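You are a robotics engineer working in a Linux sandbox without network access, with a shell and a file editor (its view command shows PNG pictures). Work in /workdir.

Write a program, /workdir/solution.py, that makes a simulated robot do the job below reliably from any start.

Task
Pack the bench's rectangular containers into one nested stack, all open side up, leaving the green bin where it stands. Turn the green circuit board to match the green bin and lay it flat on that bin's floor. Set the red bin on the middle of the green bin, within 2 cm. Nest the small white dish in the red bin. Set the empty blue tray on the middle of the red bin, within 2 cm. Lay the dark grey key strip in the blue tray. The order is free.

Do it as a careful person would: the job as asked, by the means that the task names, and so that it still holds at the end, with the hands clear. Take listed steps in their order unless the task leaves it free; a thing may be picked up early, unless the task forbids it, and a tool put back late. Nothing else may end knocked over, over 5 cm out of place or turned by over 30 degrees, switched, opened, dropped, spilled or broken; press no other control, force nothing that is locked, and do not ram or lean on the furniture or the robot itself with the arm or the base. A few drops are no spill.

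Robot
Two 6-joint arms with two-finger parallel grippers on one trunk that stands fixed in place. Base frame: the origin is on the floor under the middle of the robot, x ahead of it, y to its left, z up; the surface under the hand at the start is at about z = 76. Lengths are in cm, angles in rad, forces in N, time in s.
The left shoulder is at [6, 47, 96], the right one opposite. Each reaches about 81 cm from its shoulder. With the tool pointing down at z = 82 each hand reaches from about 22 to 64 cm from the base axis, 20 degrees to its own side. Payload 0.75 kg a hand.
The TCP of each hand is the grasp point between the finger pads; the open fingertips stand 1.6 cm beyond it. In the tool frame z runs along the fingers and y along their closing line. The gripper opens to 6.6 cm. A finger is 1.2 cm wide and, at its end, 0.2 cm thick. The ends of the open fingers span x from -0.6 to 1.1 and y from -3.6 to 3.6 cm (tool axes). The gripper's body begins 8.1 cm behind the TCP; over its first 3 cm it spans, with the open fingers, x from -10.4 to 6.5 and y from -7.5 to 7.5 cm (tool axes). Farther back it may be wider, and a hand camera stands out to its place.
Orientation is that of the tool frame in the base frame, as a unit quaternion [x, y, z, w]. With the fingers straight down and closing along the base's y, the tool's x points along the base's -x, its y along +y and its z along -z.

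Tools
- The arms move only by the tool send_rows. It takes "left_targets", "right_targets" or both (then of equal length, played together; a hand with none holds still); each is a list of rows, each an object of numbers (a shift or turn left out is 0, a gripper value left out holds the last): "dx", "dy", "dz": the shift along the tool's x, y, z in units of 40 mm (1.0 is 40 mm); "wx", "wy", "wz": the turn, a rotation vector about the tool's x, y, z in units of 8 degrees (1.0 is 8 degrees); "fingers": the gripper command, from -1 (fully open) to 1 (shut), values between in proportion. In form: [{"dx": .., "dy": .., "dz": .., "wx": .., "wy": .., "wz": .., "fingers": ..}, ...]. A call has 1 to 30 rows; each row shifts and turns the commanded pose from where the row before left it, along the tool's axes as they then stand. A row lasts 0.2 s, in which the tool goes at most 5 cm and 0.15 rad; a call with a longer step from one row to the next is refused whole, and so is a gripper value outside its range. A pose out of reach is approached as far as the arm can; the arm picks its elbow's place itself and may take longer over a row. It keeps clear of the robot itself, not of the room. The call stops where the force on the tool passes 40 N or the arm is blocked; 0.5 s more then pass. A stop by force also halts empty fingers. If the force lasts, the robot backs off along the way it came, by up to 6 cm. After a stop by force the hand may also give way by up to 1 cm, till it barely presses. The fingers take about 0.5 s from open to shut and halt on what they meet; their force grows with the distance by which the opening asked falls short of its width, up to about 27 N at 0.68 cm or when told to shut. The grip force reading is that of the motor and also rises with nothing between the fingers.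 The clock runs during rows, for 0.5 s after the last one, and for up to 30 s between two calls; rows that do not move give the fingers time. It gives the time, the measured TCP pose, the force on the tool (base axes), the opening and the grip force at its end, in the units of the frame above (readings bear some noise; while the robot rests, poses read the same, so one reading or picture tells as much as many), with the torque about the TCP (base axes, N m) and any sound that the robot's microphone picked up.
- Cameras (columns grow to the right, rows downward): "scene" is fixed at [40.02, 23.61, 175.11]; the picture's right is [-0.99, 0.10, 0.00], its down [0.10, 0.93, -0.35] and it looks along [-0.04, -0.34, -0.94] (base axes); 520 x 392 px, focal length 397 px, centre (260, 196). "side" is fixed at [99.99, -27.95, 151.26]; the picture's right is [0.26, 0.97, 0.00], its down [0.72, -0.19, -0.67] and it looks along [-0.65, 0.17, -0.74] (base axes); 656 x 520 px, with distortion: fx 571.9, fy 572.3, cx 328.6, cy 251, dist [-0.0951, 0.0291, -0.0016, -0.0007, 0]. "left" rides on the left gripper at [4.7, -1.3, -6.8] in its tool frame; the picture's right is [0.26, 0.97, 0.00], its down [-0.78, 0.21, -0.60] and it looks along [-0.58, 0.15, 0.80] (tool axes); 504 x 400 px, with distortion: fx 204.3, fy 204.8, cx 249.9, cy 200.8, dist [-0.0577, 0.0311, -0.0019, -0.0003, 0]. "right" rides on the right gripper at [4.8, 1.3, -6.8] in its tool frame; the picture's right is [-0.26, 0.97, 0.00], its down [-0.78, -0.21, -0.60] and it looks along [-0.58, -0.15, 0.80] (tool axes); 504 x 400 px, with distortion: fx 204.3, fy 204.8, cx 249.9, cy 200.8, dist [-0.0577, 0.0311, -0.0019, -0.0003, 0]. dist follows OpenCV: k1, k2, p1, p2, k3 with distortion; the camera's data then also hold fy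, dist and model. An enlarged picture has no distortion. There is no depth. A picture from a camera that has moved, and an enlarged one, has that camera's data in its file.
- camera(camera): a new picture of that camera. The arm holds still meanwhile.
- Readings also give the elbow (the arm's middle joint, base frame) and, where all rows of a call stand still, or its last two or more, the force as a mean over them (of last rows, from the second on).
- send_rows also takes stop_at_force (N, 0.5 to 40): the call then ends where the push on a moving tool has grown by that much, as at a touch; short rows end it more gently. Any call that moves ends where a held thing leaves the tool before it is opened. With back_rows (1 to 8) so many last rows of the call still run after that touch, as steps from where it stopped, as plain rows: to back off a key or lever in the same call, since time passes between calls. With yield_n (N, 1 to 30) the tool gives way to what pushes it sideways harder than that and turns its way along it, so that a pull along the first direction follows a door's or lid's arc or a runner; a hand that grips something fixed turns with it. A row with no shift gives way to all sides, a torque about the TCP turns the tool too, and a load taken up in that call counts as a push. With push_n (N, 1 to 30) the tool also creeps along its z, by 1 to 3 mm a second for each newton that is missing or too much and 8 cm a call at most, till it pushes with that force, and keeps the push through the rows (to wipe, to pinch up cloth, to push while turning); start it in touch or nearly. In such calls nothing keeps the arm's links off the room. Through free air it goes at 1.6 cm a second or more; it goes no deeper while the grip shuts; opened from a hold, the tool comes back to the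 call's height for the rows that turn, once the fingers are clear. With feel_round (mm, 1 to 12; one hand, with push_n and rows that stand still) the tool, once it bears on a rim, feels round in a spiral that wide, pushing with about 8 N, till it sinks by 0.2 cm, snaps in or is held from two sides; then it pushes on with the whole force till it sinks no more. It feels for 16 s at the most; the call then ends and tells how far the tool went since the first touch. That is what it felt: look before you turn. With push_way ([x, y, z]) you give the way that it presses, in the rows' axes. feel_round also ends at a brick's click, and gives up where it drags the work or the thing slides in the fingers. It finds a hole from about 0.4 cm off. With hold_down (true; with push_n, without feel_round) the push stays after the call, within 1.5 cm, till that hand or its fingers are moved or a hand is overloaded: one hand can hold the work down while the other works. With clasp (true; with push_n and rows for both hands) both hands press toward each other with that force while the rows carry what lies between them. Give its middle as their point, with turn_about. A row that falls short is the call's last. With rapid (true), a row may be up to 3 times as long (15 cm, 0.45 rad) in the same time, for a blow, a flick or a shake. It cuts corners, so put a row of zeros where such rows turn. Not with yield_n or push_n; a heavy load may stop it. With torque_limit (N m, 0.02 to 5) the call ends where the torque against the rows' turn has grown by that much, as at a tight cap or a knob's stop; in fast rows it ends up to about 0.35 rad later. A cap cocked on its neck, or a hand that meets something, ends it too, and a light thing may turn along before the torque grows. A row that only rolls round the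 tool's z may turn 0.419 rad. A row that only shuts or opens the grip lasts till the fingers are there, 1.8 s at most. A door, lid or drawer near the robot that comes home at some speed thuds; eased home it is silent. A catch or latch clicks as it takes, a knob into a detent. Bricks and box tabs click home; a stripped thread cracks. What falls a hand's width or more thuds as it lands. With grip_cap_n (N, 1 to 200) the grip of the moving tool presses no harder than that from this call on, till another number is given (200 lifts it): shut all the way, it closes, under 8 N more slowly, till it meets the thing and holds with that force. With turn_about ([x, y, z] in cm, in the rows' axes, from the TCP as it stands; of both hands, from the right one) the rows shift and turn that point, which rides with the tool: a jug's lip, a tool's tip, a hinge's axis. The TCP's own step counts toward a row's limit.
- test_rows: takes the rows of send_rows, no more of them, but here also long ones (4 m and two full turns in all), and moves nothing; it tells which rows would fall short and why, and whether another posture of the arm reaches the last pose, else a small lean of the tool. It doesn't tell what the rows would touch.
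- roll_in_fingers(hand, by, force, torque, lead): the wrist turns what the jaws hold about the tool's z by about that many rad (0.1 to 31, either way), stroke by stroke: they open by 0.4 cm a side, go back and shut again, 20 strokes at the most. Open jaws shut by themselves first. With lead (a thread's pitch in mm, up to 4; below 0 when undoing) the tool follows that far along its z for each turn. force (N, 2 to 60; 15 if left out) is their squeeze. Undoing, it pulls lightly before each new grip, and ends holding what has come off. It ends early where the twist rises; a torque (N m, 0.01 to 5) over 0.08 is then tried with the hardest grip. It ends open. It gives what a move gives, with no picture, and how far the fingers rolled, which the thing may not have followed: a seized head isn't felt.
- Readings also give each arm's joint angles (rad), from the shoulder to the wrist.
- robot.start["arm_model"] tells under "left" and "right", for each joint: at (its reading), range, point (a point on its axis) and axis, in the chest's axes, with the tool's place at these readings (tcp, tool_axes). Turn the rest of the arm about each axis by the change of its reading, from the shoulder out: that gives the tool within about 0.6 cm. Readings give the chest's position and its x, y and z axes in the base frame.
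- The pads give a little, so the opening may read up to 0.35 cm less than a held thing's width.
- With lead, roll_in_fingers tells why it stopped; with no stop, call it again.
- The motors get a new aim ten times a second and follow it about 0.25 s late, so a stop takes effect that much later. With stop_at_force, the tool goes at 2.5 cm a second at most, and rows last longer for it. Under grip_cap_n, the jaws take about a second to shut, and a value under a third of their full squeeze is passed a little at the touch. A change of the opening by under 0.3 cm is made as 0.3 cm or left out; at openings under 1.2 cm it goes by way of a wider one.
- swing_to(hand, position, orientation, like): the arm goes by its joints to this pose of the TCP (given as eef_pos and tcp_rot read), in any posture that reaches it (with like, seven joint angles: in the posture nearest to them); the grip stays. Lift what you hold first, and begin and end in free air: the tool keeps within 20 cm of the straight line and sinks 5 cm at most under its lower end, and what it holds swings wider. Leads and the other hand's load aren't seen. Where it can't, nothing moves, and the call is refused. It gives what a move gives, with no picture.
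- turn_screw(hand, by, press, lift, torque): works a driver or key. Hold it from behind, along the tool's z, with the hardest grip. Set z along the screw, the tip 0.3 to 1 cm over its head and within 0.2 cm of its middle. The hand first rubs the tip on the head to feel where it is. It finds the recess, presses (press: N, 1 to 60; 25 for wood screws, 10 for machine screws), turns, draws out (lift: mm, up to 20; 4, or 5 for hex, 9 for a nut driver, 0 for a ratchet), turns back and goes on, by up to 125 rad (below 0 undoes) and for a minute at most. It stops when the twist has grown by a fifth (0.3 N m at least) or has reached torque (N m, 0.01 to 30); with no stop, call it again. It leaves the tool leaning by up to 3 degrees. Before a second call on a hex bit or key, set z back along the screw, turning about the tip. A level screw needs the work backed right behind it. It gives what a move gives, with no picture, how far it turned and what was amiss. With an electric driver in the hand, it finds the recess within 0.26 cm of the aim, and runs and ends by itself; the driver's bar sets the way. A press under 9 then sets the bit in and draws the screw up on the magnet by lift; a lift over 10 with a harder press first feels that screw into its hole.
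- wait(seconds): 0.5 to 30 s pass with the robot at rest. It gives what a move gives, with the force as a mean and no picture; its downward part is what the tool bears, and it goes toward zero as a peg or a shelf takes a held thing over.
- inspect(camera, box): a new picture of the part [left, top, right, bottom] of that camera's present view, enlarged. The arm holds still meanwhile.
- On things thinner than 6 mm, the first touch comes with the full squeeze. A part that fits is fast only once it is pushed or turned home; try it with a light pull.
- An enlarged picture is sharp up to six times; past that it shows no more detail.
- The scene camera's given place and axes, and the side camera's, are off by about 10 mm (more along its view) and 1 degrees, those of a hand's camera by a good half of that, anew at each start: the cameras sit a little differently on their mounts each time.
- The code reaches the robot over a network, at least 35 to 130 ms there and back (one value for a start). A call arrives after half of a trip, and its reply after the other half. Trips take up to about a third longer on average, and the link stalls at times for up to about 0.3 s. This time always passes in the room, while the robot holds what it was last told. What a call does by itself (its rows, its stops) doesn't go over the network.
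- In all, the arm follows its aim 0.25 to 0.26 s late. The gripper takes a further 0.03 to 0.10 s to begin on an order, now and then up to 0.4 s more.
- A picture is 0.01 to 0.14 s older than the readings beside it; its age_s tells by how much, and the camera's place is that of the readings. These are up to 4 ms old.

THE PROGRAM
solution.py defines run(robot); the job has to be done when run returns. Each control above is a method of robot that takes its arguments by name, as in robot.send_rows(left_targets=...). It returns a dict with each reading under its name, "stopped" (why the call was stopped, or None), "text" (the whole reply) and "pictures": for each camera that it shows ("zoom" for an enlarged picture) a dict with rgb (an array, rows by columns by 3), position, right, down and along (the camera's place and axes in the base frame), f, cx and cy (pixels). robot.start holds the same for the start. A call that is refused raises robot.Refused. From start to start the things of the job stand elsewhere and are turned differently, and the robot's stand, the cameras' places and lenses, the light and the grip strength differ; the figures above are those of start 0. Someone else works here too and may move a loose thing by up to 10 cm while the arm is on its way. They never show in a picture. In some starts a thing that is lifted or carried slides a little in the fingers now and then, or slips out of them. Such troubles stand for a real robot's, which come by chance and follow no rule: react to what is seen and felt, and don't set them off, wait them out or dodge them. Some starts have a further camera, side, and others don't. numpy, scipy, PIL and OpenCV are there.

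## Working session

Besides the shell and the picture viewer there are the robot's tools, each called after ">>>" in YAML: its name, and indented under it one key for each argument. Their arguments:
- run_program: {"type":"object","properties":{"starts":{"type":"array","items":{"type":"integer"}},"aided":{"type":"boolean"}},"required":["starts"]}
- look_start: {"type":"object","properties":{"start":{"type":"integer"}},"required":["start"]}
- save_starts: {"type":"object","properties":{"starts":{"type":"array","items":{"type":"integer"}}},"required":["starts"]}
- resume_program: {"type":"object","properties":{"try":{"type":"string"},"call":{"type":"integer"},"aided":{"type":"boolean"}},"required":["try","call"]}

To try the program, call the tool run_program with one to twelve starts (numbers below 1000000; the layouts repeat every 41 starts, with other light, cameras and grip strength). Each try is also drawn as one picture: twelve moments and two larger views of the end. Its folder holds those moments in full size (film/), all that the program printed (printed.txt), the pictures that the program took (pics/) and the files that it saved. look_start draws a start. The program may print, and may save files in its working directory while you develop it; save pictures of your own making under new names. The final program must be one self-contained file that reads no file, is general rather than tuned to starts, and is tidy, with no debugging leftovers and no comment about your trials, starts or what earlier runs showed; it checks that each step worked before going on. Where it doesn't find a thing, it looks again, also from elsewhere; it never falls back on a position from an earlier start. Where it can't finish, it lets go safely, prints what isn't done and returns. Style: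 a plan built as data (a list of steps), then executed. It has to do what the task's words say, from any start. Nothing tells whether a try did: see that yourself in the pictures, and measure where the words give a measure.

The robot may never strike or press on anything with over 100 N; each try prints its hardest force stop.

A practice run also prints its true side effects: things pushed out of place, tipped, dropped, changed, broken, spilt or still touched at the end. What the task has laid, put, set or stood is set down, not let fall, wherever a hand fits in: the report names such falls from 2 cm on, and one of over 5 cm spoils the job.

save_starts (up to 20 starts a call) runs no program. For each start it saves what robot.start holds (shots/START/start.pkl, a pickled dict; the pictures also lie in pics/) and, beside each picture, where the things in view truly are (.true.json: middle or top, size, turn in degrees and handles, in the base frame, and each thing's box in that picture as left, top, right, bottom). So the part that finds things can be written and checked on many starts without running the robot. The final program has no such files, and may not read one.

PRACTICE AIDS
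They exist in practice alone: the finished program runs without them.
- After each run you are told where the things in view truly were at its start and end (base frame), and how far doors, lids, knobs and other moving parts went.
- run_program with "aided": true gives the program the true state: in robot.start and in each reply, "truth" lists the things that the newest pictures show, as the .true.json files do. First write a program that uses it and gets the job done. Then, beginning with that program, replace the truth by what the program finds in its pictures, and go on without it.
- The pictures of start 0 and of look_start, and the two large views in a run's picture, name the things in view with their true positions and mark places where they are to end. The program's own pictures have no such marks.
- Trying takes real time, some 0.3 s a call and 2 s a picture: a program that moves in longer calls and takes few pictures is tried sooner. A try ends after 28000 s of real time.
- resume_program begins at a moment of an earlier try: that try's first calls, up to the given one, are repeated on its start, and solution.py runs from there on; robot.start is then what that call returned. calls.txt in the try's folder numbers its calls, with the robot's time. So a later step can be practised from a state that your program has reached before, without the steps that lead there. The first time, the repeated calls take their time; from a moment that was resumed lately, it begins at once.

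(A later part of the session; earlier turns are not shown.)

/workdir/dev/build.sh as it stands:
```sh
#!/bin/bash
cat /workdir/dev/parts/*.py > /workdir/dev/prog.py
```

```bash
cd /workdir/dev/parts; cat 60_planner.py
```

```text
# ---------------------------------------------------------------- choosing grips, places and ways

REACH = 58.5
DETOUR = 6.0
JOINT_LOW = np.array([-2.9, -1.7, 0.6, -1.9, 0.25, -2.85])
JOINT_HIGH = np.array([2.9, 1.12, 2.6, 1.9, 2.08, 2.85])
PAD = np.array([0.37, 0.0, TIP])
BODY = np.r_[grid([-2.5, 0, 2], np.arange(-7.5, 7.6), [-7.4]), grid(np.arange(-10.4, -2), [-2.5, 0, 2.5], [-8.1]),
             grid([3.5, 5, 6.5], np.arange(-3, 3.1), [-6.3])]


def finger_points(opening):
    return np.concatenate([finger_corners(sign, opening, np.arange(0, 7.3, 0.6)) for sign in (-1, 1)])


def pointing(point, heading, lean):
    """The tool with the middle of its fingertips at point. The fingers lean toward heading and close across it."""
    R = turn(2, heading) @ turn(1, np.pi - lean)
    return frame(R, np.asarray(point) - R @ PAD)


class Grip:
    """A tool pose in a thing's frame, the width that it closes on, and how much less it is liked than the best."""

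    def __init__(self, kind, point, heading, lean, width, spare, cost):
        self.kind, self.width, self.cost = kind, width, cost + (lean / 0.5) ** 2
        self.tool = pointing(np.array(point) + 0.4 * abs(np.sin(lean)) * UP, heading, lean)
        self.opening, self.release = min(width + spare, FULL_OPENING), np.clip(width + 0.8, 1.3, FULL_OPENING)


def grips_on(shape):
    """Containers are pinched by a wall, the strip across its width, the board by its connector, a tab or its edges."""
    length, width, height = shape.size
    if shape.wall:
        z, far = max(height - 2.8, shape.floor + 0.25), 0.02 * (length - width) ** 2
        spots = [((along * length, s * (width / 2 - 0.1), z), 0, shape.wall, 0.3 * abs(along * length))
                 for s in (-1, 1) for along in (0, -0.15, 0.15)]
        spots += [((s * (length / 2 - 0.1), along * width, z), np.pi / 2, shape.wall, far + 0.3 * abs(along * width))
                  for s in (-1, 1) for along in (0, -0.22, 0.22)]
    elif isinstance(shape, Strip):
        spots = [((along, 0, 0.15), 0, width, 0.5 * abs(along)) for along in (0, -1.15, 1.15)]
    else:
        spots = [((5.08, -0.7, shape.face + 0.03), np.pi / 2, 0.6, 0), ((-6.2, 1.9, 0.1), 0, 2.1, 2.5),
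                 ((6.5, 1.9, 0.1), 0, 2.1, 2.5), ((0, 0, 0.1), 0, width, 3.5)]
    return [Grip((i, flip), point, heading + flip * np.pi, lean, thickness, spare, cost + extra)
            for i, (point, heading, thickness, cost) in enumerate(spots) for flip in (0, 1)
            for lean in np.arange(-40, 41, 8) * DEG for spare, extra in ((2.0, 0), (1.2, 0.5))]


GRIPS = {name: grips_on(shape) for name, shape in SHAPES.items()}


def distance_to(shape, pose, points, solid=False):
    """From points to a container's walls, or to a solid thing."""
    local = apply(inverse(pose), points)
    corner = np.abs(local[..., :2]) - (shape.size[:2] / 2 - 0.8)
    aside = np.linalg.norm(np.maximum(corner, 0), axis=-1) + np.minimum(corner.max(-1), 0) - 0.8
    if shape.wall and not solid:
        aside = np.abs(aside + shape.wall / 2) - shape.wall / 2
    return np.hypot(np.maximum(aside, 0), np.maximum(local[..., 2] - shape.size[2], 0))


def carried(poses, points):
    """The points as they lie at each of the poses."""
    return points @ np.swapaxes(poses[:, :3, :3], 1, 2) + poses[:, None, :3, 3]


class Ground:
    """A map of the bench from the scene picture: the pale mat, the green mat, and other people's things on them."""
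    CORNER, CELL, CELLS = np.array([15.0, -75.0]), 0.5, np.array([150, 260])

    def __init__(self, world, view):
        points = grid(*(c + self.CELL * np.arange(n) for c, n in zip(self.CORNER, self.CELLS)), [BENCH])
        uv = view.pixels(points).reshape(*self.CELLS, 2)
        rgb, shown = view.colours(uv), view.shows(uv)
        ours = np.zeros(len(points), bool)
        for name in world.anchor:
            M, eye = world.pose(name), view.pose[:3, 3]
            for height in np.linspace(0, M[2, 3] + SHAPES[name].size[2] - BENCH, 5):
                above = points + (eye - points) * height / (eye[2] - BENCH)
                ours |= distance_to(SHAPES[name], M, above * [1, 1, 0] + M[2, 3] * UP, solid=True) < 1
        ours = ours.reshape(self.CELLS)
        brightness = rgb.max(2)
        green = (MAT(rgb) > 0.5) & shown & ~ours
        light = (brightness > 0.65 * np.percentile(brightness[pale(rgb) > 0.5], 85)) & shown & ~green & ~ours
        self.light, self.green = (cv2.medianBlur(a.astype(np.uint8), 5) > 0 for a in (light, green))
        plain = cv2.morphologyEx((self.light | self.green | ours).astype(np.uint8), cv2.MORPH_CLOSE, np.ones((3, 3)))
        bench = cv2.fillConvexPoly(np.zeros_like(plain), cv2.convexHull(cv2.findNonZero(plain)), 1)
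        self.clutter = (cv2.erode(bench, np.ones((5, 5))) > plain) & shown

    def at(self, layer, points):
        i, j = np.moveaxis(np.clip((points[..., :2] - self.CORNER) / self.CELL + 0.5, 0, self.CELLS - 1).astype(int), -1, 0)
        return layer[i, j]


class Move:
    """One arm's pick and placing: at the step's place of this index or, on the way there, at spot."""

    def __init__(self, cost=np.inf, side=None, grip=None, index=None, spot=None):
        self.cost, self.side, self.grip, self.index, self.spot = cost, side, grip, index, spot


class Planner:
    def __init__(self, world):
        self.world, self.ground = world, None
        self.failed = []

    def clearance(self, poses, points, ignore=(), solid=False):
        """For each pose, the least distance from the points that ride on it to the known things."""
        X, least = carried(poses, points), np.full(len(poses), 9.0)
        for name in self.world.anchor:
            if name not in ignore and not self.world.holder[name]:
                M, shape = self.world.pose(name), SHAPES[name]
                near = np.linalg.norm(poses[:, :2, 3] - M[:2, 3], axis=1) < shape.size[0] / 2 + 21
                if near.any():
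                    least[near] = np.minimum(least[near], distance_to(shape, M, X[near], solid).min(1))
        return least

    def strain(self, side, tools):
        """A cost for standing near the end of the arm's reach or of a joint's range; infinite beyond."""
        q = self.world.joints_to_reach(side, tools)
        room = np.minimum(q - JOINT_LOW, JOINT_HIGH - q)
        cost = 4 * ramp(room[:, 2], 0.45, 0) ** 2 + ramp(room, 0.2, 0).sum(1) + 0.06 * q[:, 5] ** 2
        return np.where(room.min(1) > 0, cost, np.inf)

    def standing_cost(self, side, name, grip, poses, opening):
        """The cost of having the hand on the thing at each of these poses."""
        tools, shape, fingers = poses @ grip.tool, SHAPES[name], finger_points(opening)
        raised = tools.copy()
        raised[:, 2, 3] += 5
        cost = np.maximum(self.strain(side, tools), self.strain(side, raised))
        ok = np.isfinite(cost)
        if ok.any():
            tools = tools[ok]
            hand = carried(tools, np.r_[BODY, fingers])
            body = np.minimum(self.clearance(tools, BODY), hand[:, :len(BODY), 2].min(1) - BENCH - 1)
            body = np.minimum(body, distance_to(shape, np.eye(4), apply(grip.tool, BODY)).min())
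            load = self.world.load_of(name)
            room = np.minimum(self.clearance(tools, fingers, [name] + load), body - 0.5)
            for other in load:
                room = np.minimum(room, 0.3 + distance_to(SHAPES[other], self.world.within(other, name),
                                                          apply(grip.tool, fingers)).min())
            cluttered = self.ground.at(self.ground.clutter, hand) * ramp(hand[..., 2] - BENCH, 9, 3) ** 2
            cost[ok] += np.where(room > 0.2, 5 * ramp(room, 1.4, 0) ** 2 + 4 * cluttered.max(1), np.inf)
        return cost

    def costs(self, side, name, sources, targets):
        """By grip: the cost of taking the thing at each source and of leaving it at each target."""
        take = np.array([g.cost + 2 * self.failed.count((side, name, g.kind))
                         + self.standing_cost(side, name, g, sources, g.opening) for g in GRIPS[name]])
        leave = np.array([self.standing_cost(side, name, g, targets, g.release) if np.isfinite(c).any()
                          else np.full(len(targets), np.inf) for g, c in zip(GRIPS[name], take)])
        return take, leave

    def best_move(self, side, name, targets, dislike):
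        source = self.world.pose(name)
        take, leave = self.costs(side, name, source[None], targets)
        swing = np.abs(wrap(np.arctan2(targets[:, 1, 0], targets[:, 0, 0]) - yaw_of(source)))
        total = take + leave + dislike + 0.3 * swing
        for _ in range(25):
            g, t = np.unravel_index(total.argmin(), total.shape)
            if not np.isfinite(total[g, t]):
                break
            if self.carry(side, name, GRIPS[name][g].tool, source, targets[t]) is not None:
                return Move(total[g, t], side, GRIPS[name][g], t)
            total[g, np.abs(swing - swing[t]) < 0.1] = np.inf
        return Move()

    def choose(self, name, targets, dislike):
        """The next move: straight to a target, or else to a free spot from which the right arm can go on."""
        best = min((self.best_move(side, name, targets, dislike) for side in SHOULDER), key=lambda move: move.cost)
        spots, cramped = self.free_spots(name) if best.cost > DETOUR + 2 else ([], [])
        if len(spots):
            take, leave = self.costs("right", name, spots, targets)
            onward = DETOUR + cramped + (take + (leave + dislike).min(1, keepdims=True)).min(0)
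            good = np.argsort(onward)[:600]
            for side in SHOULDER:
                move = self.best_move(side, name, spots[good], onward[good])
                if move.cost < best.cost:
                    best = Move(move.cost, side, move.grip, spot=spots[good[move.index]])
        return best

    def free_spots(self, name):
        """Poses on plain, free bench where a thing can wait for the next hand, and a cost for each."""
        shape, places = SHAPES[name], grid(np.arange(24, 56, 1.5), np.arange(-24, 18, 1.5), [BENCH])
        yaws = np.arange(0, shape.period, 15 * DEG)
        poses = np.tile(np.eye(4), (len(places) * len(yaws), 1, 1))
        poses[:, :3, :3], poses[:, :3, 3] = turn(2, np.tile(yaws, len(places))), np.repeat(places, len(yaws), 0)
        foot = grid(*(np.linspace(-a / 2 - 0.5, a / 2 + 0.5, int(a / 1.2) + 2) for a in shape.size[:2]), [0])
        light, green = (self.ground.at(layer, carried(poses, foot)).mean(1) for layer in (self.ground.light, self.ground.green))
        poses[:, 2, 3] -= 0.5 * (light < 0.05)
        keep = light + green > 0.96
        room = self.clearance(poses[keep], foot, [name] + self.world.load_of(name), solid=True)
        cost = 2 * ramp(room, 3, 1) + 4 * (np.minimum(light, green)[keep] > 0.03) + 30 * (1 - light - green)[keep]
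        return poses[keep][room > 1], cost[room > 1]

    def carry(self, side, name, held, start, end, pace=1.6):
        """Joint path that lifts the held thing (held: the tool in its frame) from start, as little as clears what
        is in the way, and brings it to hover above end; None if the arm cannot follow."""
        rim = SHAPES[name].outline[0] * [1, 1, 0]
        points = np.r_[rim, 0.5 * rim, apply(held, np.r_[BODY, finger_points(0.5)[::3]])]
        riding = [name] + self.world.load_of(name)
        short = wrap(yaw_of(end) - yaw_of(start))
        for swing in (short, short - np.sign(short) * 2 * np.pi):
            count = int(np.ceil(max(np.linalg.norm((end - start)[:2, 3]), 20 * abs(swing), 1) / pace))
            spin = np.r_[0, 0, 0, 0, 0, swing]
            rest = offset(end, nudge(start, spin))
            across = np.array([nudge(nudge(start, spin * t), rest * t) for t in np.r_[0, eased(count)]])
            for height in max(start[2, 3], end[2, 3]) + np.arange(2.5, 18):
                across[:, 2, 3] = height
                if self.clearance(across, points, riding, solid=True).min() > 2.0:
                    break
            tools = np.r_[between(start, across[0], pace), across[1:]] @ held
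            reached = np.array([self.within_reach(side, tool) for tool in tools])
            path = self.world.joints_to_reach(side, reached)
            if (np.abs(reached - tools)[[0, -1]].max() < 1.0 and np.abs(np.diff(path, axis=0)).max() < 0.5
                    and np.all((path > JOINT_LOW - 0.1) & (path < JOINT_HIGH + 0.1))
                    and self.clearance(reached[-count:] @ inverse(held), points, riding, solid=True).min() > 1.2):
                return path
        return None

    def within_reach(self, side, tool):
        """The tool pose, drawn level toward the shoulder as far as is needed to reach it."""
        wrist = tool[:3, 3] - HAND * tool[:3, 2] - SHOULDER[side]
        out, most = np.linalg.norm(wrist[:2]), np.sqrt(REACH ** 2 - wrist[2] ** 2)
        return shifted(tool, np.r_[wrist[:2], 0] * min(most / out - 1, 0))

    def travel(self, side, goal):
        """Joint path for the empty hand: up, over everything, and down to goal."""
        here, points = self.world.tool(side), np.r_[BODY, finger_points(FULL_OPENING)]
        for height in np.arange(BENCH + 11, BENCH + 30, 2):
            a, b = (self.within_reach(side, shifted(M, max(height - M[2, 3], 0) * UP)) for M in (here, goal))
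            qa, qb = self.world.joints_to_reach(side, np.array([a, b]))
            count = int(np.ceil(max(np.abs(qb - qa).max() / 0.085, np.linalg.norm((b - a)[:3, 3]) / 2.8, 1)))
            over = qa + eased(count)[:, None] * (qb - qa)
            tools = np.array([self.world.tool(side, q=q) for q in over])
            if self.clearance(tools, points, solid=True).min() > 3 and carried(tools, points)[..., 2].min() > BENCH + 9:
                break
        up, down = (self.world.joints_to_reach(side, between(A, B, 2.2)) for A, B in ((here, a), (b, goal)))
        return np.r_[up, over, down]

    def vantage(self, side, point, distance, spin):
        """A tool pose from which the hand's camera sees point above its fingers."""
        heading = np.arctan2(*(point - SHOULDER[side])[1::-1])
        for lean in np.arange(0, 46, 5) * DEG:
            tool = pointing(point, heading, lean) @ frame(turn(2, spin), [-2, 0, -distance])
            if np.linalg.norm(tool[:3, 3] - HAND * tool[:3, 2] - SHOULDER[side]) < REACH - 2:
                break
        return self.within_reach(side, tool)
```

```bash
cd /workdir/dev/parts; cat 70_job.py; cat ../spy.py
```

```text
# ---------------------------------------------------------------- the plan


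class Step:
    """Brings thing into onto or onto its rim, once the things named in after are in place.

    twists (degrees) and shifts (cm along and across) are the turns and offsets from its middle that may be aimed at,
    the first the best; off (cm) and askew (degrees) are how far the result may be out.
    """

    def __init__(self, thing, where, onto, twists, shifts=((0,), (0,)), after=(), off=1.4, askew=90):
        self.thing, self.where, self.onto, self.after, self.off, self.askew = thing, where, onto, after, off, askew
        self.height = SHAPES[onto].floor if where == "in" else SHAPES[onto].size[2]
        choices = grid(*shifts, twists, [0, 180])
        self.places = np.array([flat([x, y, self.height], (twist + half) * DEG) for x, y, twist, half in choices])
        self.dislike = 0.2 * np.hypot(choices[:, 0], choices[:, 1]) + 0.03 * np.abs(np.abs(choices[:, 2]) - abs(twists[0]))
        if where == "in":
            room = distance_to(SHAPES[onto], np.eye(4), carried(self.places, SHAPES[thing].outline[0])).min(1)
            self.dislike += np.where(room > 0.5, 5 * ramp(room, 1.4, 0) ** 2, np.inf)

    def __str__(self):
        return f"the {self.thing} {self.where} the {self.onto}"


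# The bins are of one size and the tray is barely smaller, so each rests on the rim below it, turned a little so
# that its corners bear on that rim. A step that is out of reach waits until a later one has brought it nearer.
PLAN = [
    Step("circuit board", "in", "green bin", (0, -3, 3), ((0, -0.4, 0.4, -0.7, 0.7), (0, -1, 1, -1.6, 1.6)), off=3, askew=10),
    Step("white dish", "in", "red bin", (0, -15, 15, 90), ((0, -1.5, 1.5, -3, 3), (0, -0.6, 0.6, -1.2, 1.2)), off=6),
    Step("key strip", "in", "blue tray", (0, -12, 12, -24, 24), ((0,), (0, -1.2, 1.2)), off=4.5),
    Step("red bin", "on", "green bin", (9, -9), after=("circuit board",)),
    Step("blue tray", "on", "red bin", (17, -17), after=("red bin", "white dish")),
]

# ---------------------------------------------------------------- carrying it out

PARK = {"left": pointing([30, 40, 104], -0.35, 0), "right": pointing([28, -58, 106], -0.35, 0)}
SEEN, FOUND = 0.27, 0.42
MOST_MOVES = 16


class Job:
    def __init__(self, robot):
        self.robot, self.world = robot, World(robot.start)
        self.planner = Planner(self.world)
        self.arms = {side: Arm(robot, self.world, side) for side in SHOULDER}
        self.overview, self.calibrated = None, set()

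    # -- looking

    def picture(self, camera):
        return self.world.open_view(camera, self.robot.camera(camera=camera)["pictures"][camera])

    def close_up(self, point, radius):
        """An enlarged scene picture that shows radius around point."""
        view = self.overview
        half = np.minimum(view.f[0] * radius / view.depth(point) / view.size.min(), 0.5) * view.size
        middle = np.clip(view.pixels(point), half, view.size - half)
        box = np.r_[middle - half, middle + half].round().astype(int).tolist()
        return self.world.open_view("scene", self.robot.inspect(camera="scene", box=box)["pictures"]["zoom"])

    def take_in(self, view):
        """Updates the world by all that the view shows. For each thing in view: whether it was where expected."""
        world, seen = self.world, {}
        if view.camera in SHOULDER and world.opening[view.camera] > FULL_OPENING - 0.1:
            world.see_fingers(view)
        shown = {name: measure_edges(view, SHAPES[name], world.pose(name), 2, world.blockers(name))[1] for name in world.anchor}
        for name in sorted(shown, key=lambda n: -shown[n] * SHAPES[n].size[1]):
            if shown[name] > 0.12:
                match = world.match(view, name)
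                seen[name] = match.support > SEEN and match.surprise < 30
                if seen[name]:
                    world.absorb(view, name, match)
        return seen

    def find(self, name):
        """Searches the scene picture, on the bench and in and on the containers, and checks in an enlarged one."""
        world, shape, view = self.world, SHAPES[name], self.overview
        view.pose = world.camera(view)
        flat_on = (BENCH - 0.5, spread(2, 0.4, 1.5, 5)) if isinstance(shape, Board) else (BENCH, spread(2, 0.1, 0.5, 5))
        found = [(score, pose, flat_on[1]) for score, pose in search(view, shape, flat([47, -8, flat_on[0]]), (27, 50), np.pi, 5)]
        ranked = [(score + Match(view, shape, pose, pose, spread(1, 1.5, 1.5, 6)).support, pose, loose)
                  for score, pose, loose in found]
        for _, pose, loose in sorted(ranked, key=lambda entry: -entry[0])[:3]:
            world.put(name, pose, loose)
            near = self.close_up(pose[:3, 3], shape.size[0] / 2 + 5)
            match = world.match(near, name)
            if match.support > FOUND:
                world.absorb(near, name, match)
                return True
        world.forget(name)
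        return False

    def survey(self):
        """With both hands out of the way, checks where everything is, and searches for what is not there."""
        world = self.world
        for side in SHOULDER:
            self.park(side)
        self.overview = self.picture("scene")
        seen = self.take_in(self.overview)
        for name in [name for name in seen if not seen[name]]:
            covered = any(world.pose(other)[2, 3] > world.pose(name)[2, 3] + 3 and seen.get(other)
                          and np.linalg.norm(world.within(other, name)[:2, 3]) < 5 for other in world.anchor)
            if not covered and not self.take_in(self.close_up(world.pose(name)[:3, 3], SHAPES[name].size[0] / 2 + 4)).get(name):
                world.forget(name)
        for name in SHAPES:
            if name not in world.anchor:
                print("   find", name, self.find(name))
        self.overview.pose = world.camera(self.overview)
        self.planner.ground = Ground(world, self.overview)

    def calibrate(self, side):
        """Learns an arm's errors by looking at the things nearest to it with its own camera."""
        world = self.world
        nearest = sorted((name for name in world.anchor if SHAPES[name].size[0] > 14),
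                         key=lambda name: np.linalg.norm(world.pose(name)[:3, 3] - SHOULDER[side]))
        for name, spin in zip(nearest[:2], (0.0, 0.7)):
            self.arms[side].run(self.planner.travel(side, self.planner.vantage(side, world.pose(name)[:3, 3], 24, spin)))
            self.take_in(self.picture(side))
        self.calibrated.add(side)

    def look(self, side, name):
        """Looks with the hand's camera; the thing has to be where it is believed."""
        if not self.take_in(self.picture(side)).get(name):
            raise Trouble(f"the {name} is not seen where it was expected")

    # -- handling

    def park(self, side):
        if np.linalg.norm(self.arms[side].miss(PARK[side])) > 6:
            self.arms[side].run(self.planner.travel(side, PARK[side]), FULL_OPENING)

    def pick(self, side, name, grip):
        world, arm = self.world, self.arms[side]
        clear = SHAPES[name].size[2] + 1.0 - apply(grip.tool, PAD)[2]

        def over(height):
            return shifted(world.pose(name) @ grip.tool, height * UP)

        arm.run(self.planner.travel(side, self.planner.within_reach(side, over(clear + 5))))
        self.look(side, name)
        arm.line(over(clear), opening=grip.opening)
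        self.look(side, name)
        arm.settle(over(clear))
        arm.line(over(0), 0.7, free=False)
        print("   at", arm.miss(over(0)))
        if arm.miss(over(0))[2] < -0.25:
            arm.line(over(max(arm.miss(over(0))[2], -0.4)), free=False)
        width = arm.fingers(0)
        print("   gripped", width, arm.miss(over(0)))
        if abs(width - grip.width) > 0.45:
            raise Trouble(f"the fingers did not close on the {name}")
        for thing in [name] + world.load_of(name):
            world.put(thing, world.pose(thing), spread(0.3, 0.3, 4, 4), side)

    def place(self, side, name, grip, target, depths):
        """target() gives the pose to set the thing down at, by what is believed at that time."""
        world, arm = self.world, self.arms[side]

        def held():
            return inverse(world.pose(name)) @ world.tool(side)

        def over(height):
            return shifted(target() @ held(), height * UP)

        path = self.planner.carry(side, name, held(), world.pose(name), target())
        if path is None:
            raise Trouble(f"there is no way to carry the {name}")
        arm.run(path)
        self.take_in(self.picture(side))
        self.take_in(self.close_up(target()[:3, 3] + 3 * UP, 14))
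        print("   held", offset(inverse(held()), inverse(grip.tool)), world.opening[side])
        arm.settle(over(world.pose(name)[2, 3] - target()[2, 3]), 0.25)
        arm.line(over(1.2), 1.0)
        arm.settle(over(1.2), 0.25)
        for depth in depths:
            arm.line(over(-depth), 0.5, free=False)
            print("   down", arm.miss(over(-depth)))
            if arm.miss(over(-depth))[2] < -0.25:
                break
        arm.relax()
        self.let_go(side, grip.release)
        self.take_in(self.picture(side))

    def let_go(self, side, opening):
        """Opens the fingers and draws the hand up, clear of what it held."""
        world, arm = self.world, self.arms[side]
        for thing in world.anchor:
            if world.holder[thing] == side:
                world.put(thing, world.pose(thing), spread(0.4, 0.3, 2, 4))
        arm.fingers(opening)
        arm.line(self.planner.within_reach(side, shifted(world.tool(side), 8 * UP)), 1.2)
        arm.fingers(FULL_OPENING)

    # -- the steps

    def is_done(self, step):
        if step.thing not in self.world.anchor or step.onto not in self.world.anchor:
            return False
        at = self.world.within(step.thing, step.onto)
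        return (np.hypot(*at[:2, 3]) < step.off and abs(at[2, 3] - step.height) < 0.7 and tilt_of(at) < 5 * DEG
                and abs(wrap(yaw_of(at), np.pi)) <= step.askew * DEG)

    def next_move(self, open_steps):
        """The first step that is ready and has a plain move, or else the one with the least awkward move."""
        world, choices = self.world, []
        waiting = {step.thing for step in open_steps}
        for step in open_steps:
            if not waiting.intersection(step.after) and step.thing in world.anchor and step.onto in world.anchor:
                move = self.planner.choose(step.thing, world.pose(step.onto) @ step.places, step.dislike)
                if move.cost < 3 * DETOUR:
                    return step, move
                choices.append((step, move))
        return min(choices, key=lambda choice: choice[1].cost, default=(None, Move()))

    def carry_out(self, step, move):
        world, side, grip = self.world, move.side, move.grip
        print("plan", step, round(move.cost, 1), side, move.spot is not None and move.spot[:3, 3], grip.kind, grip.tool[:3, 2])

        def target():
            return move.spot if move.spot is not None else world.pose(step.onto) @ step.places[move.index]

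        try:
            self.pick(side, step.thing, grip)
            self.place(side, step.thing, grip, target, (0.2,) if step.where == "on" and move.spot is None else (0.3, 0.8))
        except Trouble as trouble:
            print(f"While putting {step}: {trouble}.")
            self.planner.failed.append((side, step.thing, grip.kind))
            self.let_go(side, max(world.opening[side], grip.release))

    def do(self, plan):
        for _ in range(MOST_MOVES):
            self.survey()
            open_steps = [step for step in plan if not self.is_done(step)]
            step, move = self.next_move(open_steps)
            if move.grip is None:
                return
            if move.side not in self.calibrated:
                self.calibrate(move.side)
                step, move = self.next_move(open_steps)
            self.carry_out(step, move)


def run(robot):
    job = Job(robot)
    job.do(PLAN)
    for step in PLAN:
        print("Done:" if job.is_done(step) else "NOT done:", step)
"""Development wrapper: logs what the program sees and does."""
from dbg import *
import prog, os
def short(n): return n.split()[0][:5]
class Spy:
    def __init__(s,robot): s._r=robot; s.start=robot.start; s.Refused=robot.Refused; s.n=0; s.log=[('start',{},robot.start)]; s.truth=true_poses(robot.start.get('truth',[]))
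    def __getattr__(s,k):
        f=getattr(s._r,k)
        def call(**kw):
            r=f(**kw); s.n+=1; s.log.append((k,kw,r)); s.last=r
            if r.get('stopped'): print(f'[{s.n}] STOP',r['stopped'])
            if r.get('truth'): s.truth.update(true_poses(r['truth']))
            return r
        return call
STATE={}
def install():
    ti=prog.Job.take_in; wm=prog.World.match
    def match(w,view,name):
        prior=w.pose(name); m=wm(w,view,name); d=offset(m.pose,prior)
        view.__dict__.setdefault('notes',[]).append(f"{short(name)} v{m.visible:.1f} s{m.support:.2f} m{m.surprise:.0f} d{np.linalg.norm(d[:3]):.2f}")
        if not hasattr(view,'im'): view.im=canvas(view)
        draw_match(view.im,view,SHAPES[name],m); return m
    def take_in(job,view,*a,**k):
        r=ti(job,view,*a,**k); n=job.robot.n
        print(f'[{n}] {view.camera}:',' | '.join(getattr(view,'notes',[])))
        cv2.imwrite(f'v{n:03d}_{view.camera}.jpg',getattr(view,'im',None) if hasattr(view,'im') else canvas(view)); return r
    prog.World.match=match; prog.Job.take_in=take_in
def save(spy):
    pickle.dump(spy.log,open('log.pkl','wb'))
```

```bash
cd /workdir; ./dev/build.sh; cat dev/dbg.py; cat dev/show.py; cat dev/replay.py; cat dev/t_plan.py
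```

```text
import sys; sys.path.insert(0,'/workdir/dev'); sys.path.insert(0,'/workdir')
import pickle, numpy as np, cv2, json
from prog import *
from mont import mont
np.set_printoptions(precision=2,suppress=True,linewidth=170)
NAMES={'red reject bin':'red bin','green tested bin':'green bin','key strip tray':'blue tray','screw dish':'white dish','circuit board':'circuit board','silicone key strip':'key strip'}
def true_poses(things):
    out={}
    for t in things:
        if t['name'] in NAMES and 'centre' in t:
            n=NAMES[t['name']]; yaw=t['yaw']+(90 if t['size'][1]>t['size'][0] else 0)
            out[n]=flat(t['centre'][:2]+[t['foot_top_z'][0]],yaw*DEG)
    return out
def tool_read(r,side): return frame(Rotation.from_quat(r[side+'_tcp_rot']).as_matrix(),r[side+'_eef_pos'])
def canvas(view,k=2):
    im=np.clip(view.rgb[:,:,::-1],0,255).astype(np.uint8).copy()
    cs,_=cv2.findContours((view.covered>.5).astype(np.uint8),cv2.RETR_LIST,cv2.CHAIN_APPROX_NONE)
    im=cv2.resize(im,None,fx=k,fy=k,interpolation=cv2.INTER_CUBIC)
    cv2.drawContours(im,[(c*k).astype(np.int32) for c in cs],-1,(255,128,0),1)
    return im
def dot(im,u,col,k=2,r=1): cv2.circle(im,tuple(np.round((np.clip(u,-9999,9999)+.5)*k-.5).astype(int).tolist()),r,col,-1)
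def draw(im,view,shape,M,col=(0,255,255),k=2):
    for P,*_ in shape.edges(apply(inverse(M),view.pose[:3,3])):
        if len(P):
            for u in view.pixels(apply(M,P)): dot(im,u,col,k)
def draw_match(im,view,shape,m,k=2):
    draw(im,view,shape,m.pose,k=k)
    if hasattr(m,'rows'):
        for u,w in zip(m.rows[:,3:5],m.weights):
            if w>.15: dot(im,u,(255,0,255),k)
import sys,glob,cv2; sys.path.insert(0,'/workdir')
from mont import mont
d=sorted(glob.glob(f'/workdir/runs/{sys.argv[1]}*'))[0]; fs=sorted(glob.glob(d+'/v*.jpg'))
if len(sys.argv)>2: fs=[f for f in fs if int(f.split('/')[-1][1:4]) in map(int,sys.argv[2:])]
ims=[]
w=(756 if len(fs)<=4 else 504 if len(fs)<=9 else 378)
for f in fs:
    im=cv2.imread(f); im=cv2.resize(im,(w,int(im.shape[0]*w/im.shape[1])),interpolation=cv2.INTER_AREA); cv2.putText(im,f.split('/')[-1][1:-4],(5,18),0,.6,(0,255,255),2); ims.append(im)
cv2.imwrite('/workdir/viz/t.png',mont(ims,min(len(ims),1512//w)))
from spy import *
import glob
class End(BaseException): pass
class Replay:
    class Refused(Exception): pass
    def __init__(s,run):
        s.dir=sorted(glob.glob(f'/workdir/runs/{run}*'))[0]; s.L=pickle.load(open(s.dir+'/log.pkl','rb')); s.start=s.L[0][2]; s.i=0
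    def __getattr__(s,k):
        def call(**kw):
            s.i+=1
            if s.i>=len(s.L): raise End('log over')
            if s.L[s.i][0]!=k: raise End(f'diverged at {s.i}: {k} vs {s.L[s.i][0]}')
            return s.L[s.i][2]
        return call
def replay(run):
    os.makedirs('/tmp/replay',exist_ok=True); os.chdir('/tmp/replay')
    for f in glob.glob('*.jpg'): os.remove(f)
    R=Spy(Replay(run)); STATE['robot']=R
    try: prog.run(R)
    except (End,Trouble) as e: print('END',e)
if __name__=='__main__':
    install(); replay(sys.argv[1])
from dbg import *
import glob,time
def truth(s):
    tr=[]
    for f in glob.glob(f'/workdir/shots/{s}/pics/*.true.json'):
        j=json.load(open(f)); tr+=j if isinstance(j,list) else j['things']
    return tr
def setup(s):
    d=pickle.load(open(f'/workdir/shots/{s}/start.pkl','rb')); tr=truth(s); tp=true_poses(tr); W=World(d); P=Planner(W)
    card=[t for t in tr if t['name']=='lot card']
    dx,dy=(round((card[0]['centre'][0]-36.6)/5)*5,round((card[0]['centre'][1]+5)/5)*5) if card else (0,0)
    im=np.full((400,300,3),70,np.uint8)
    v=View('scene',dict(rgb=im,right=[1,0,0],down=[0,-1,0],along=[0,0,-1],position=[45,0,176],f=400,cx=150,cy=200))
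    def box(x0,x1,y0,y1,c):
        a,b=v.pixels(np.array([[x0+dx,y0+dy,76.],[x1+dx,y1+dy,76.]])).round().astype(int); cv2.rectangle(v.rgb,tuple(a.tolist()),tuple(b.tolist()),c,-1)
    box(31.5,100,-100,100,(50,130,80)); box(31.5,64,-100,5,(200,200,200))
    for n,M in tp.items(): W.put(n,M,spread(.1,.1,1,1))
    P.view=v; P.ground=Ground(W,v)
    return W,P,tp,(dx,dy)
if __name__=='__main__':
  for s in map(int,sys.argv[1:]):
    W,P,tp,off=setup(s); line=f'{s:2d} {off!s:9}'; t0=time.time()
    if len(tp)<6: print(line,'missing',set(SHAPES)-set(tp)); continue
    J=Job.__new__(Job); J.world=W; J.planner=P
    for k in range(10):
        P.ground=Ground(W,P.view); todo=[st for st in PLAN if not J.is_done(st)]
        if not todo: break
        step,m=J.next_move(todo)
        if m.grip is None: line+=' FAIL '+str([t.thing for t in todo]); break
        goal=m.spot if m.spot is not None else W.pose(step.onto)@step.places[m.index]
        line+=f" | {step.thing[0]}:{m.side[0]}{m.cost:.1f}/{np.degrees(np.arccos(-m.grip.tool[2,2])):.0f}g{m.grip.kind[0]}"+(f'@{m.spot[0,3]:.0f},{m.spot[1,3]:.0f}' if m.spot is not None else '')
        T=goal@inverse(W.pose(step.thing))
        for n in [step.thing]+W.load_of(step.thing): W.put(n,T@W.pose(n),spread(.1,.1,1,1))
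    print(line,f'{time.time()-t0:.0f}s',flush=True)
```

>>> run_program:
  starts: [0]
  aided: true

```text
start 0: the program ran to its end; ended at 262 s after 139 calls; force stops 0; side effects: none; picture: runs/010_start0/film.png
truly, at the start (base frame, cm): circuit board middle [51.5, 16.9, 75.8], turned 49.0 degrees; green tested bin top [50.8, -20.5, 76.2], turned 90.0 degrees; red reject bin middle [53.5, -34.8, 79.0], turned -90.0 degrees; green tested bin middle [50.8, -20.5, 79.0], turned 90.0 degrees; screw dish middle [35.3, -37.6, 76.9], turned -149.0 degrees; red reject bin top [53.5, -34.8, 76.2], turned -90.0 degrees; key strip tray middle [54.8, -7.2, 77.1], turned -92.0 degrees; silicone key strip middle [35.9, -24.3, 76.4], turned 62.0 degrees; key strip tray top [54.8, -7.2, 76.2], turned -92.0 degrees; lot card middle [36.6, -5.0, 76.1], turned -90.0 degrees; panel housing middle [36.9, -59.9, 77.5], turned -90.0 degrees; panel housing middle [43.9, -59.9, 77.5], turned -90.0 degrees; panel housing middle [51.0, -60.2, 77.5], turned -90.0 degrees; inspection stamp middle [40.0, 38.5, 79.2], turned 0.0 degrees
truly, at the end (base frame, cm): circuit board middle [51.6, -20.3, 76.9], turned 180.0 degrees; green tested bin top [50.8, -20.5, 76.2], turned 90.0 degrees; red reject bin middle [51.0, -20.4, 85.0], turned -81.0 degrees; green tested bin middle [50.8, -20.5, 79.0], turned 90.0 degrees; screw dish middle [50.9, -20.3, 83.3], turned -172.0 degrees; red reject bin top [51.0, -20.4, 82.2], turned -81.0 degrees; key strip tray middle [50.9, -20.2, 89.1], turned -98.0 degrees; silicone key strip middle [50.8, -21.4, 88.8], turned 4.0 degrees; key strip tray top [50.9, -20.2, 88.2], turned -98.0 degrees; inspection stamp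 middle [40.0, 38.5, 79.2], turned 0.0 degrees; panel housing middle [36.9, -59.9, 77.5], turned -90.0 degrees; panel housing middle [43.9, -59.9, 77.5], turned -90.0 degrees; ink pad middle [53.5, 39.2, 76.1], turned -90.0 degrees; panel housing middle [51.0, -60.2, 77.5], turned -90.0 degrees; torque ring middle [44.9, -82.8, 77.1], turned to -0.0 degrees (shut -90.0, open 90.0); screwdriver trigger middle [50.7, -83.0, 79.5], turned to -0.0 degrees (shut 0.0, open 9.0)
truly, parts that move: screwdriver bit turns from 0 (shut) to 360 (open) degrees: -0 at the start, -0 to -0 on the way, -0 at the end; torque ring turns from -90 (shut) to 90 (open) degrees: -0 at the start, -0 to -0 on the way, -0 at the end; tester lid turns from 0 (shut) to 100 (open) degrees: -0 at the start, -0 to -0 on the way, -0 at the end; test button slides from 0 (shut) to 4 (open) mm: -0 at the start, -0 to -0 on the way, -0 at the end; tester power switch turns from -12 (shut) to 12 (open) degrees: -12 at the start, -12 to -12 on the way, -12 at the end; screwdriver trigger turns from 0 (shut) to 9 (open) degrees: -0 at the start, -0 to -0 on the way, -0 at the end
01]
[87] right: blue v0.4 s0.51 m2 d0.23 | green v0.4 s0.19 m1 d0.06 | circu v0.6 s0.81 m2 d0.14 | key v0.5 s0.76 m0 d0.12
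[88] scene: blue v0.7 s0.54 m0 d0.03 | green v0.2 s0.61 m0 d0.01 | key v0.2 s0.69 m1 d0.05
   held [-0.07 -0.    0.11  0.    0.   -0.01] 1.48
   down [-0.14  0.01 -0.24]
   down [-0.17  0.   -0.75]
[97] right: blue v0.6 s0.74 m1 d0.08 | green v0.4 s0.27 m1 d0.04 | circu v0.5 s0.79 m1 d0.08 | key v0.8 s0.25 m1 d0.23
[99] scene: green v1.0 s0.65 m1 d0.02 | red v1.0 s0.63 m0 d0.02 | blue v1.0 s0.59 m0 d0.02 | white v1.0 s0.21 m0 d0.02 | circu v1.0 s0.37 m0 d0.01 | key v1.0 s0.67 m0 d0.04
[100] scene: red v0.9 s0.46 m1 d0.02 | white v1.0 s0.71 m0 d0.01 | green v0.2 s0.74 m3 d0.04
plan the red bin on the green bin 0.1 right False (0, 0) [ 0.  0. -1.]
[102] right: red v0.5 s0.77 m2 d0.25 | white v0.9 s0.67 m4 d0.17 | circu v0.2 s0.65 m0 d0.04
[104] right: white v0.7 s0.76 m1 d0.05 | red v0.4 s0.75 m1 d0.04
   at [-0.08  0.02  0.04]
   gripped 0.23 [-0.08  0.02  0.04]
[108] right: white v0.6 s0.75 m0 d0.13
[109] scene: red v0.8 s0.72 m1 d0.36 | green v0.6 s0.26 m0 d0.01 | white v0.7 s0.71 m0 d0.03 | blue v0.3 s0.69 m0 d0.01 | circu v0.2 s0.46 m1 d0.03 | key v0.4 s0.33 m1 d0.06
   held [ 0.02 -0.09 -0.32  0.03  0.    0.  ] 0.23
   down [-0.17 -0.09 -0.51]
[116] right: red v0.5 s0.77 m1 d0.37 | white v0.9 s0.70 m0 d0.09 | green v0.5 s0.00 m0 d0.00 | blue v0.2 s0.80 m0 d0.02
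[118] scene: red v1.0 s0.66 m1 d0.25 | blue v1.0 s0.59 m0 d0.02 | green v0.6 s0.21 m0 d0.01 | white v1.0 s0.36 m0 d0.08 | key v1.0 s0.67 m0 d0.02
plan the blue tray on the red bin 2.4 right False (8, 0) [ 0.    0.28 -0.96]
[120] right: blue v0.6 s0.77 m2 d0.15 | key v1.0 s0.17 m1 d0.06
[122] right: blue v0.3 s0.53 m0 d0.02 | key v0.9 s0.26 m0 d0.14
   at [-0.05  0.08 -0.01]
   gripped 0.2 [-0.02  0.06 -0.04]
[128] right: red v0.2 s0.59 m0 d0.06 | key v0.7 s0.50 m1 d0.25
[129] scene: blue v0.5 s0.63 m0 d0.06 | red v0.5 s0.65 m8 d0.17 | green v0.4 s0.36 m1 d0.03 | white v0.2 s0.12 m0 d0.02 | key v0.4 s0.55 m2 d0.22
   held [ 0.04  0.01  0.08 -0.02  0.01  0.  ] 0.2
   down [-0.01 -0.11 -0.24]
[137] right: blue v0.6 s0.72 m0 d0.16 | red v0.4 s0.24 m0 d0.06 | key v1.0 s0.25 m2 d0.27
[139] scene: blue v1.0 s0.58 m2 d0.05 | red v0.9 s0.40 m0 d0.02 | green v0.5 s0.30 m0 d0.01 | key v1.0 s0.69 m1 d0.26
Done: the circuit board in the green bin
Done: the white dish in the red bin
Done: the key strip in the blue tray
Done: the red bin on the green bin
Done: the blue tray on the red bin
```

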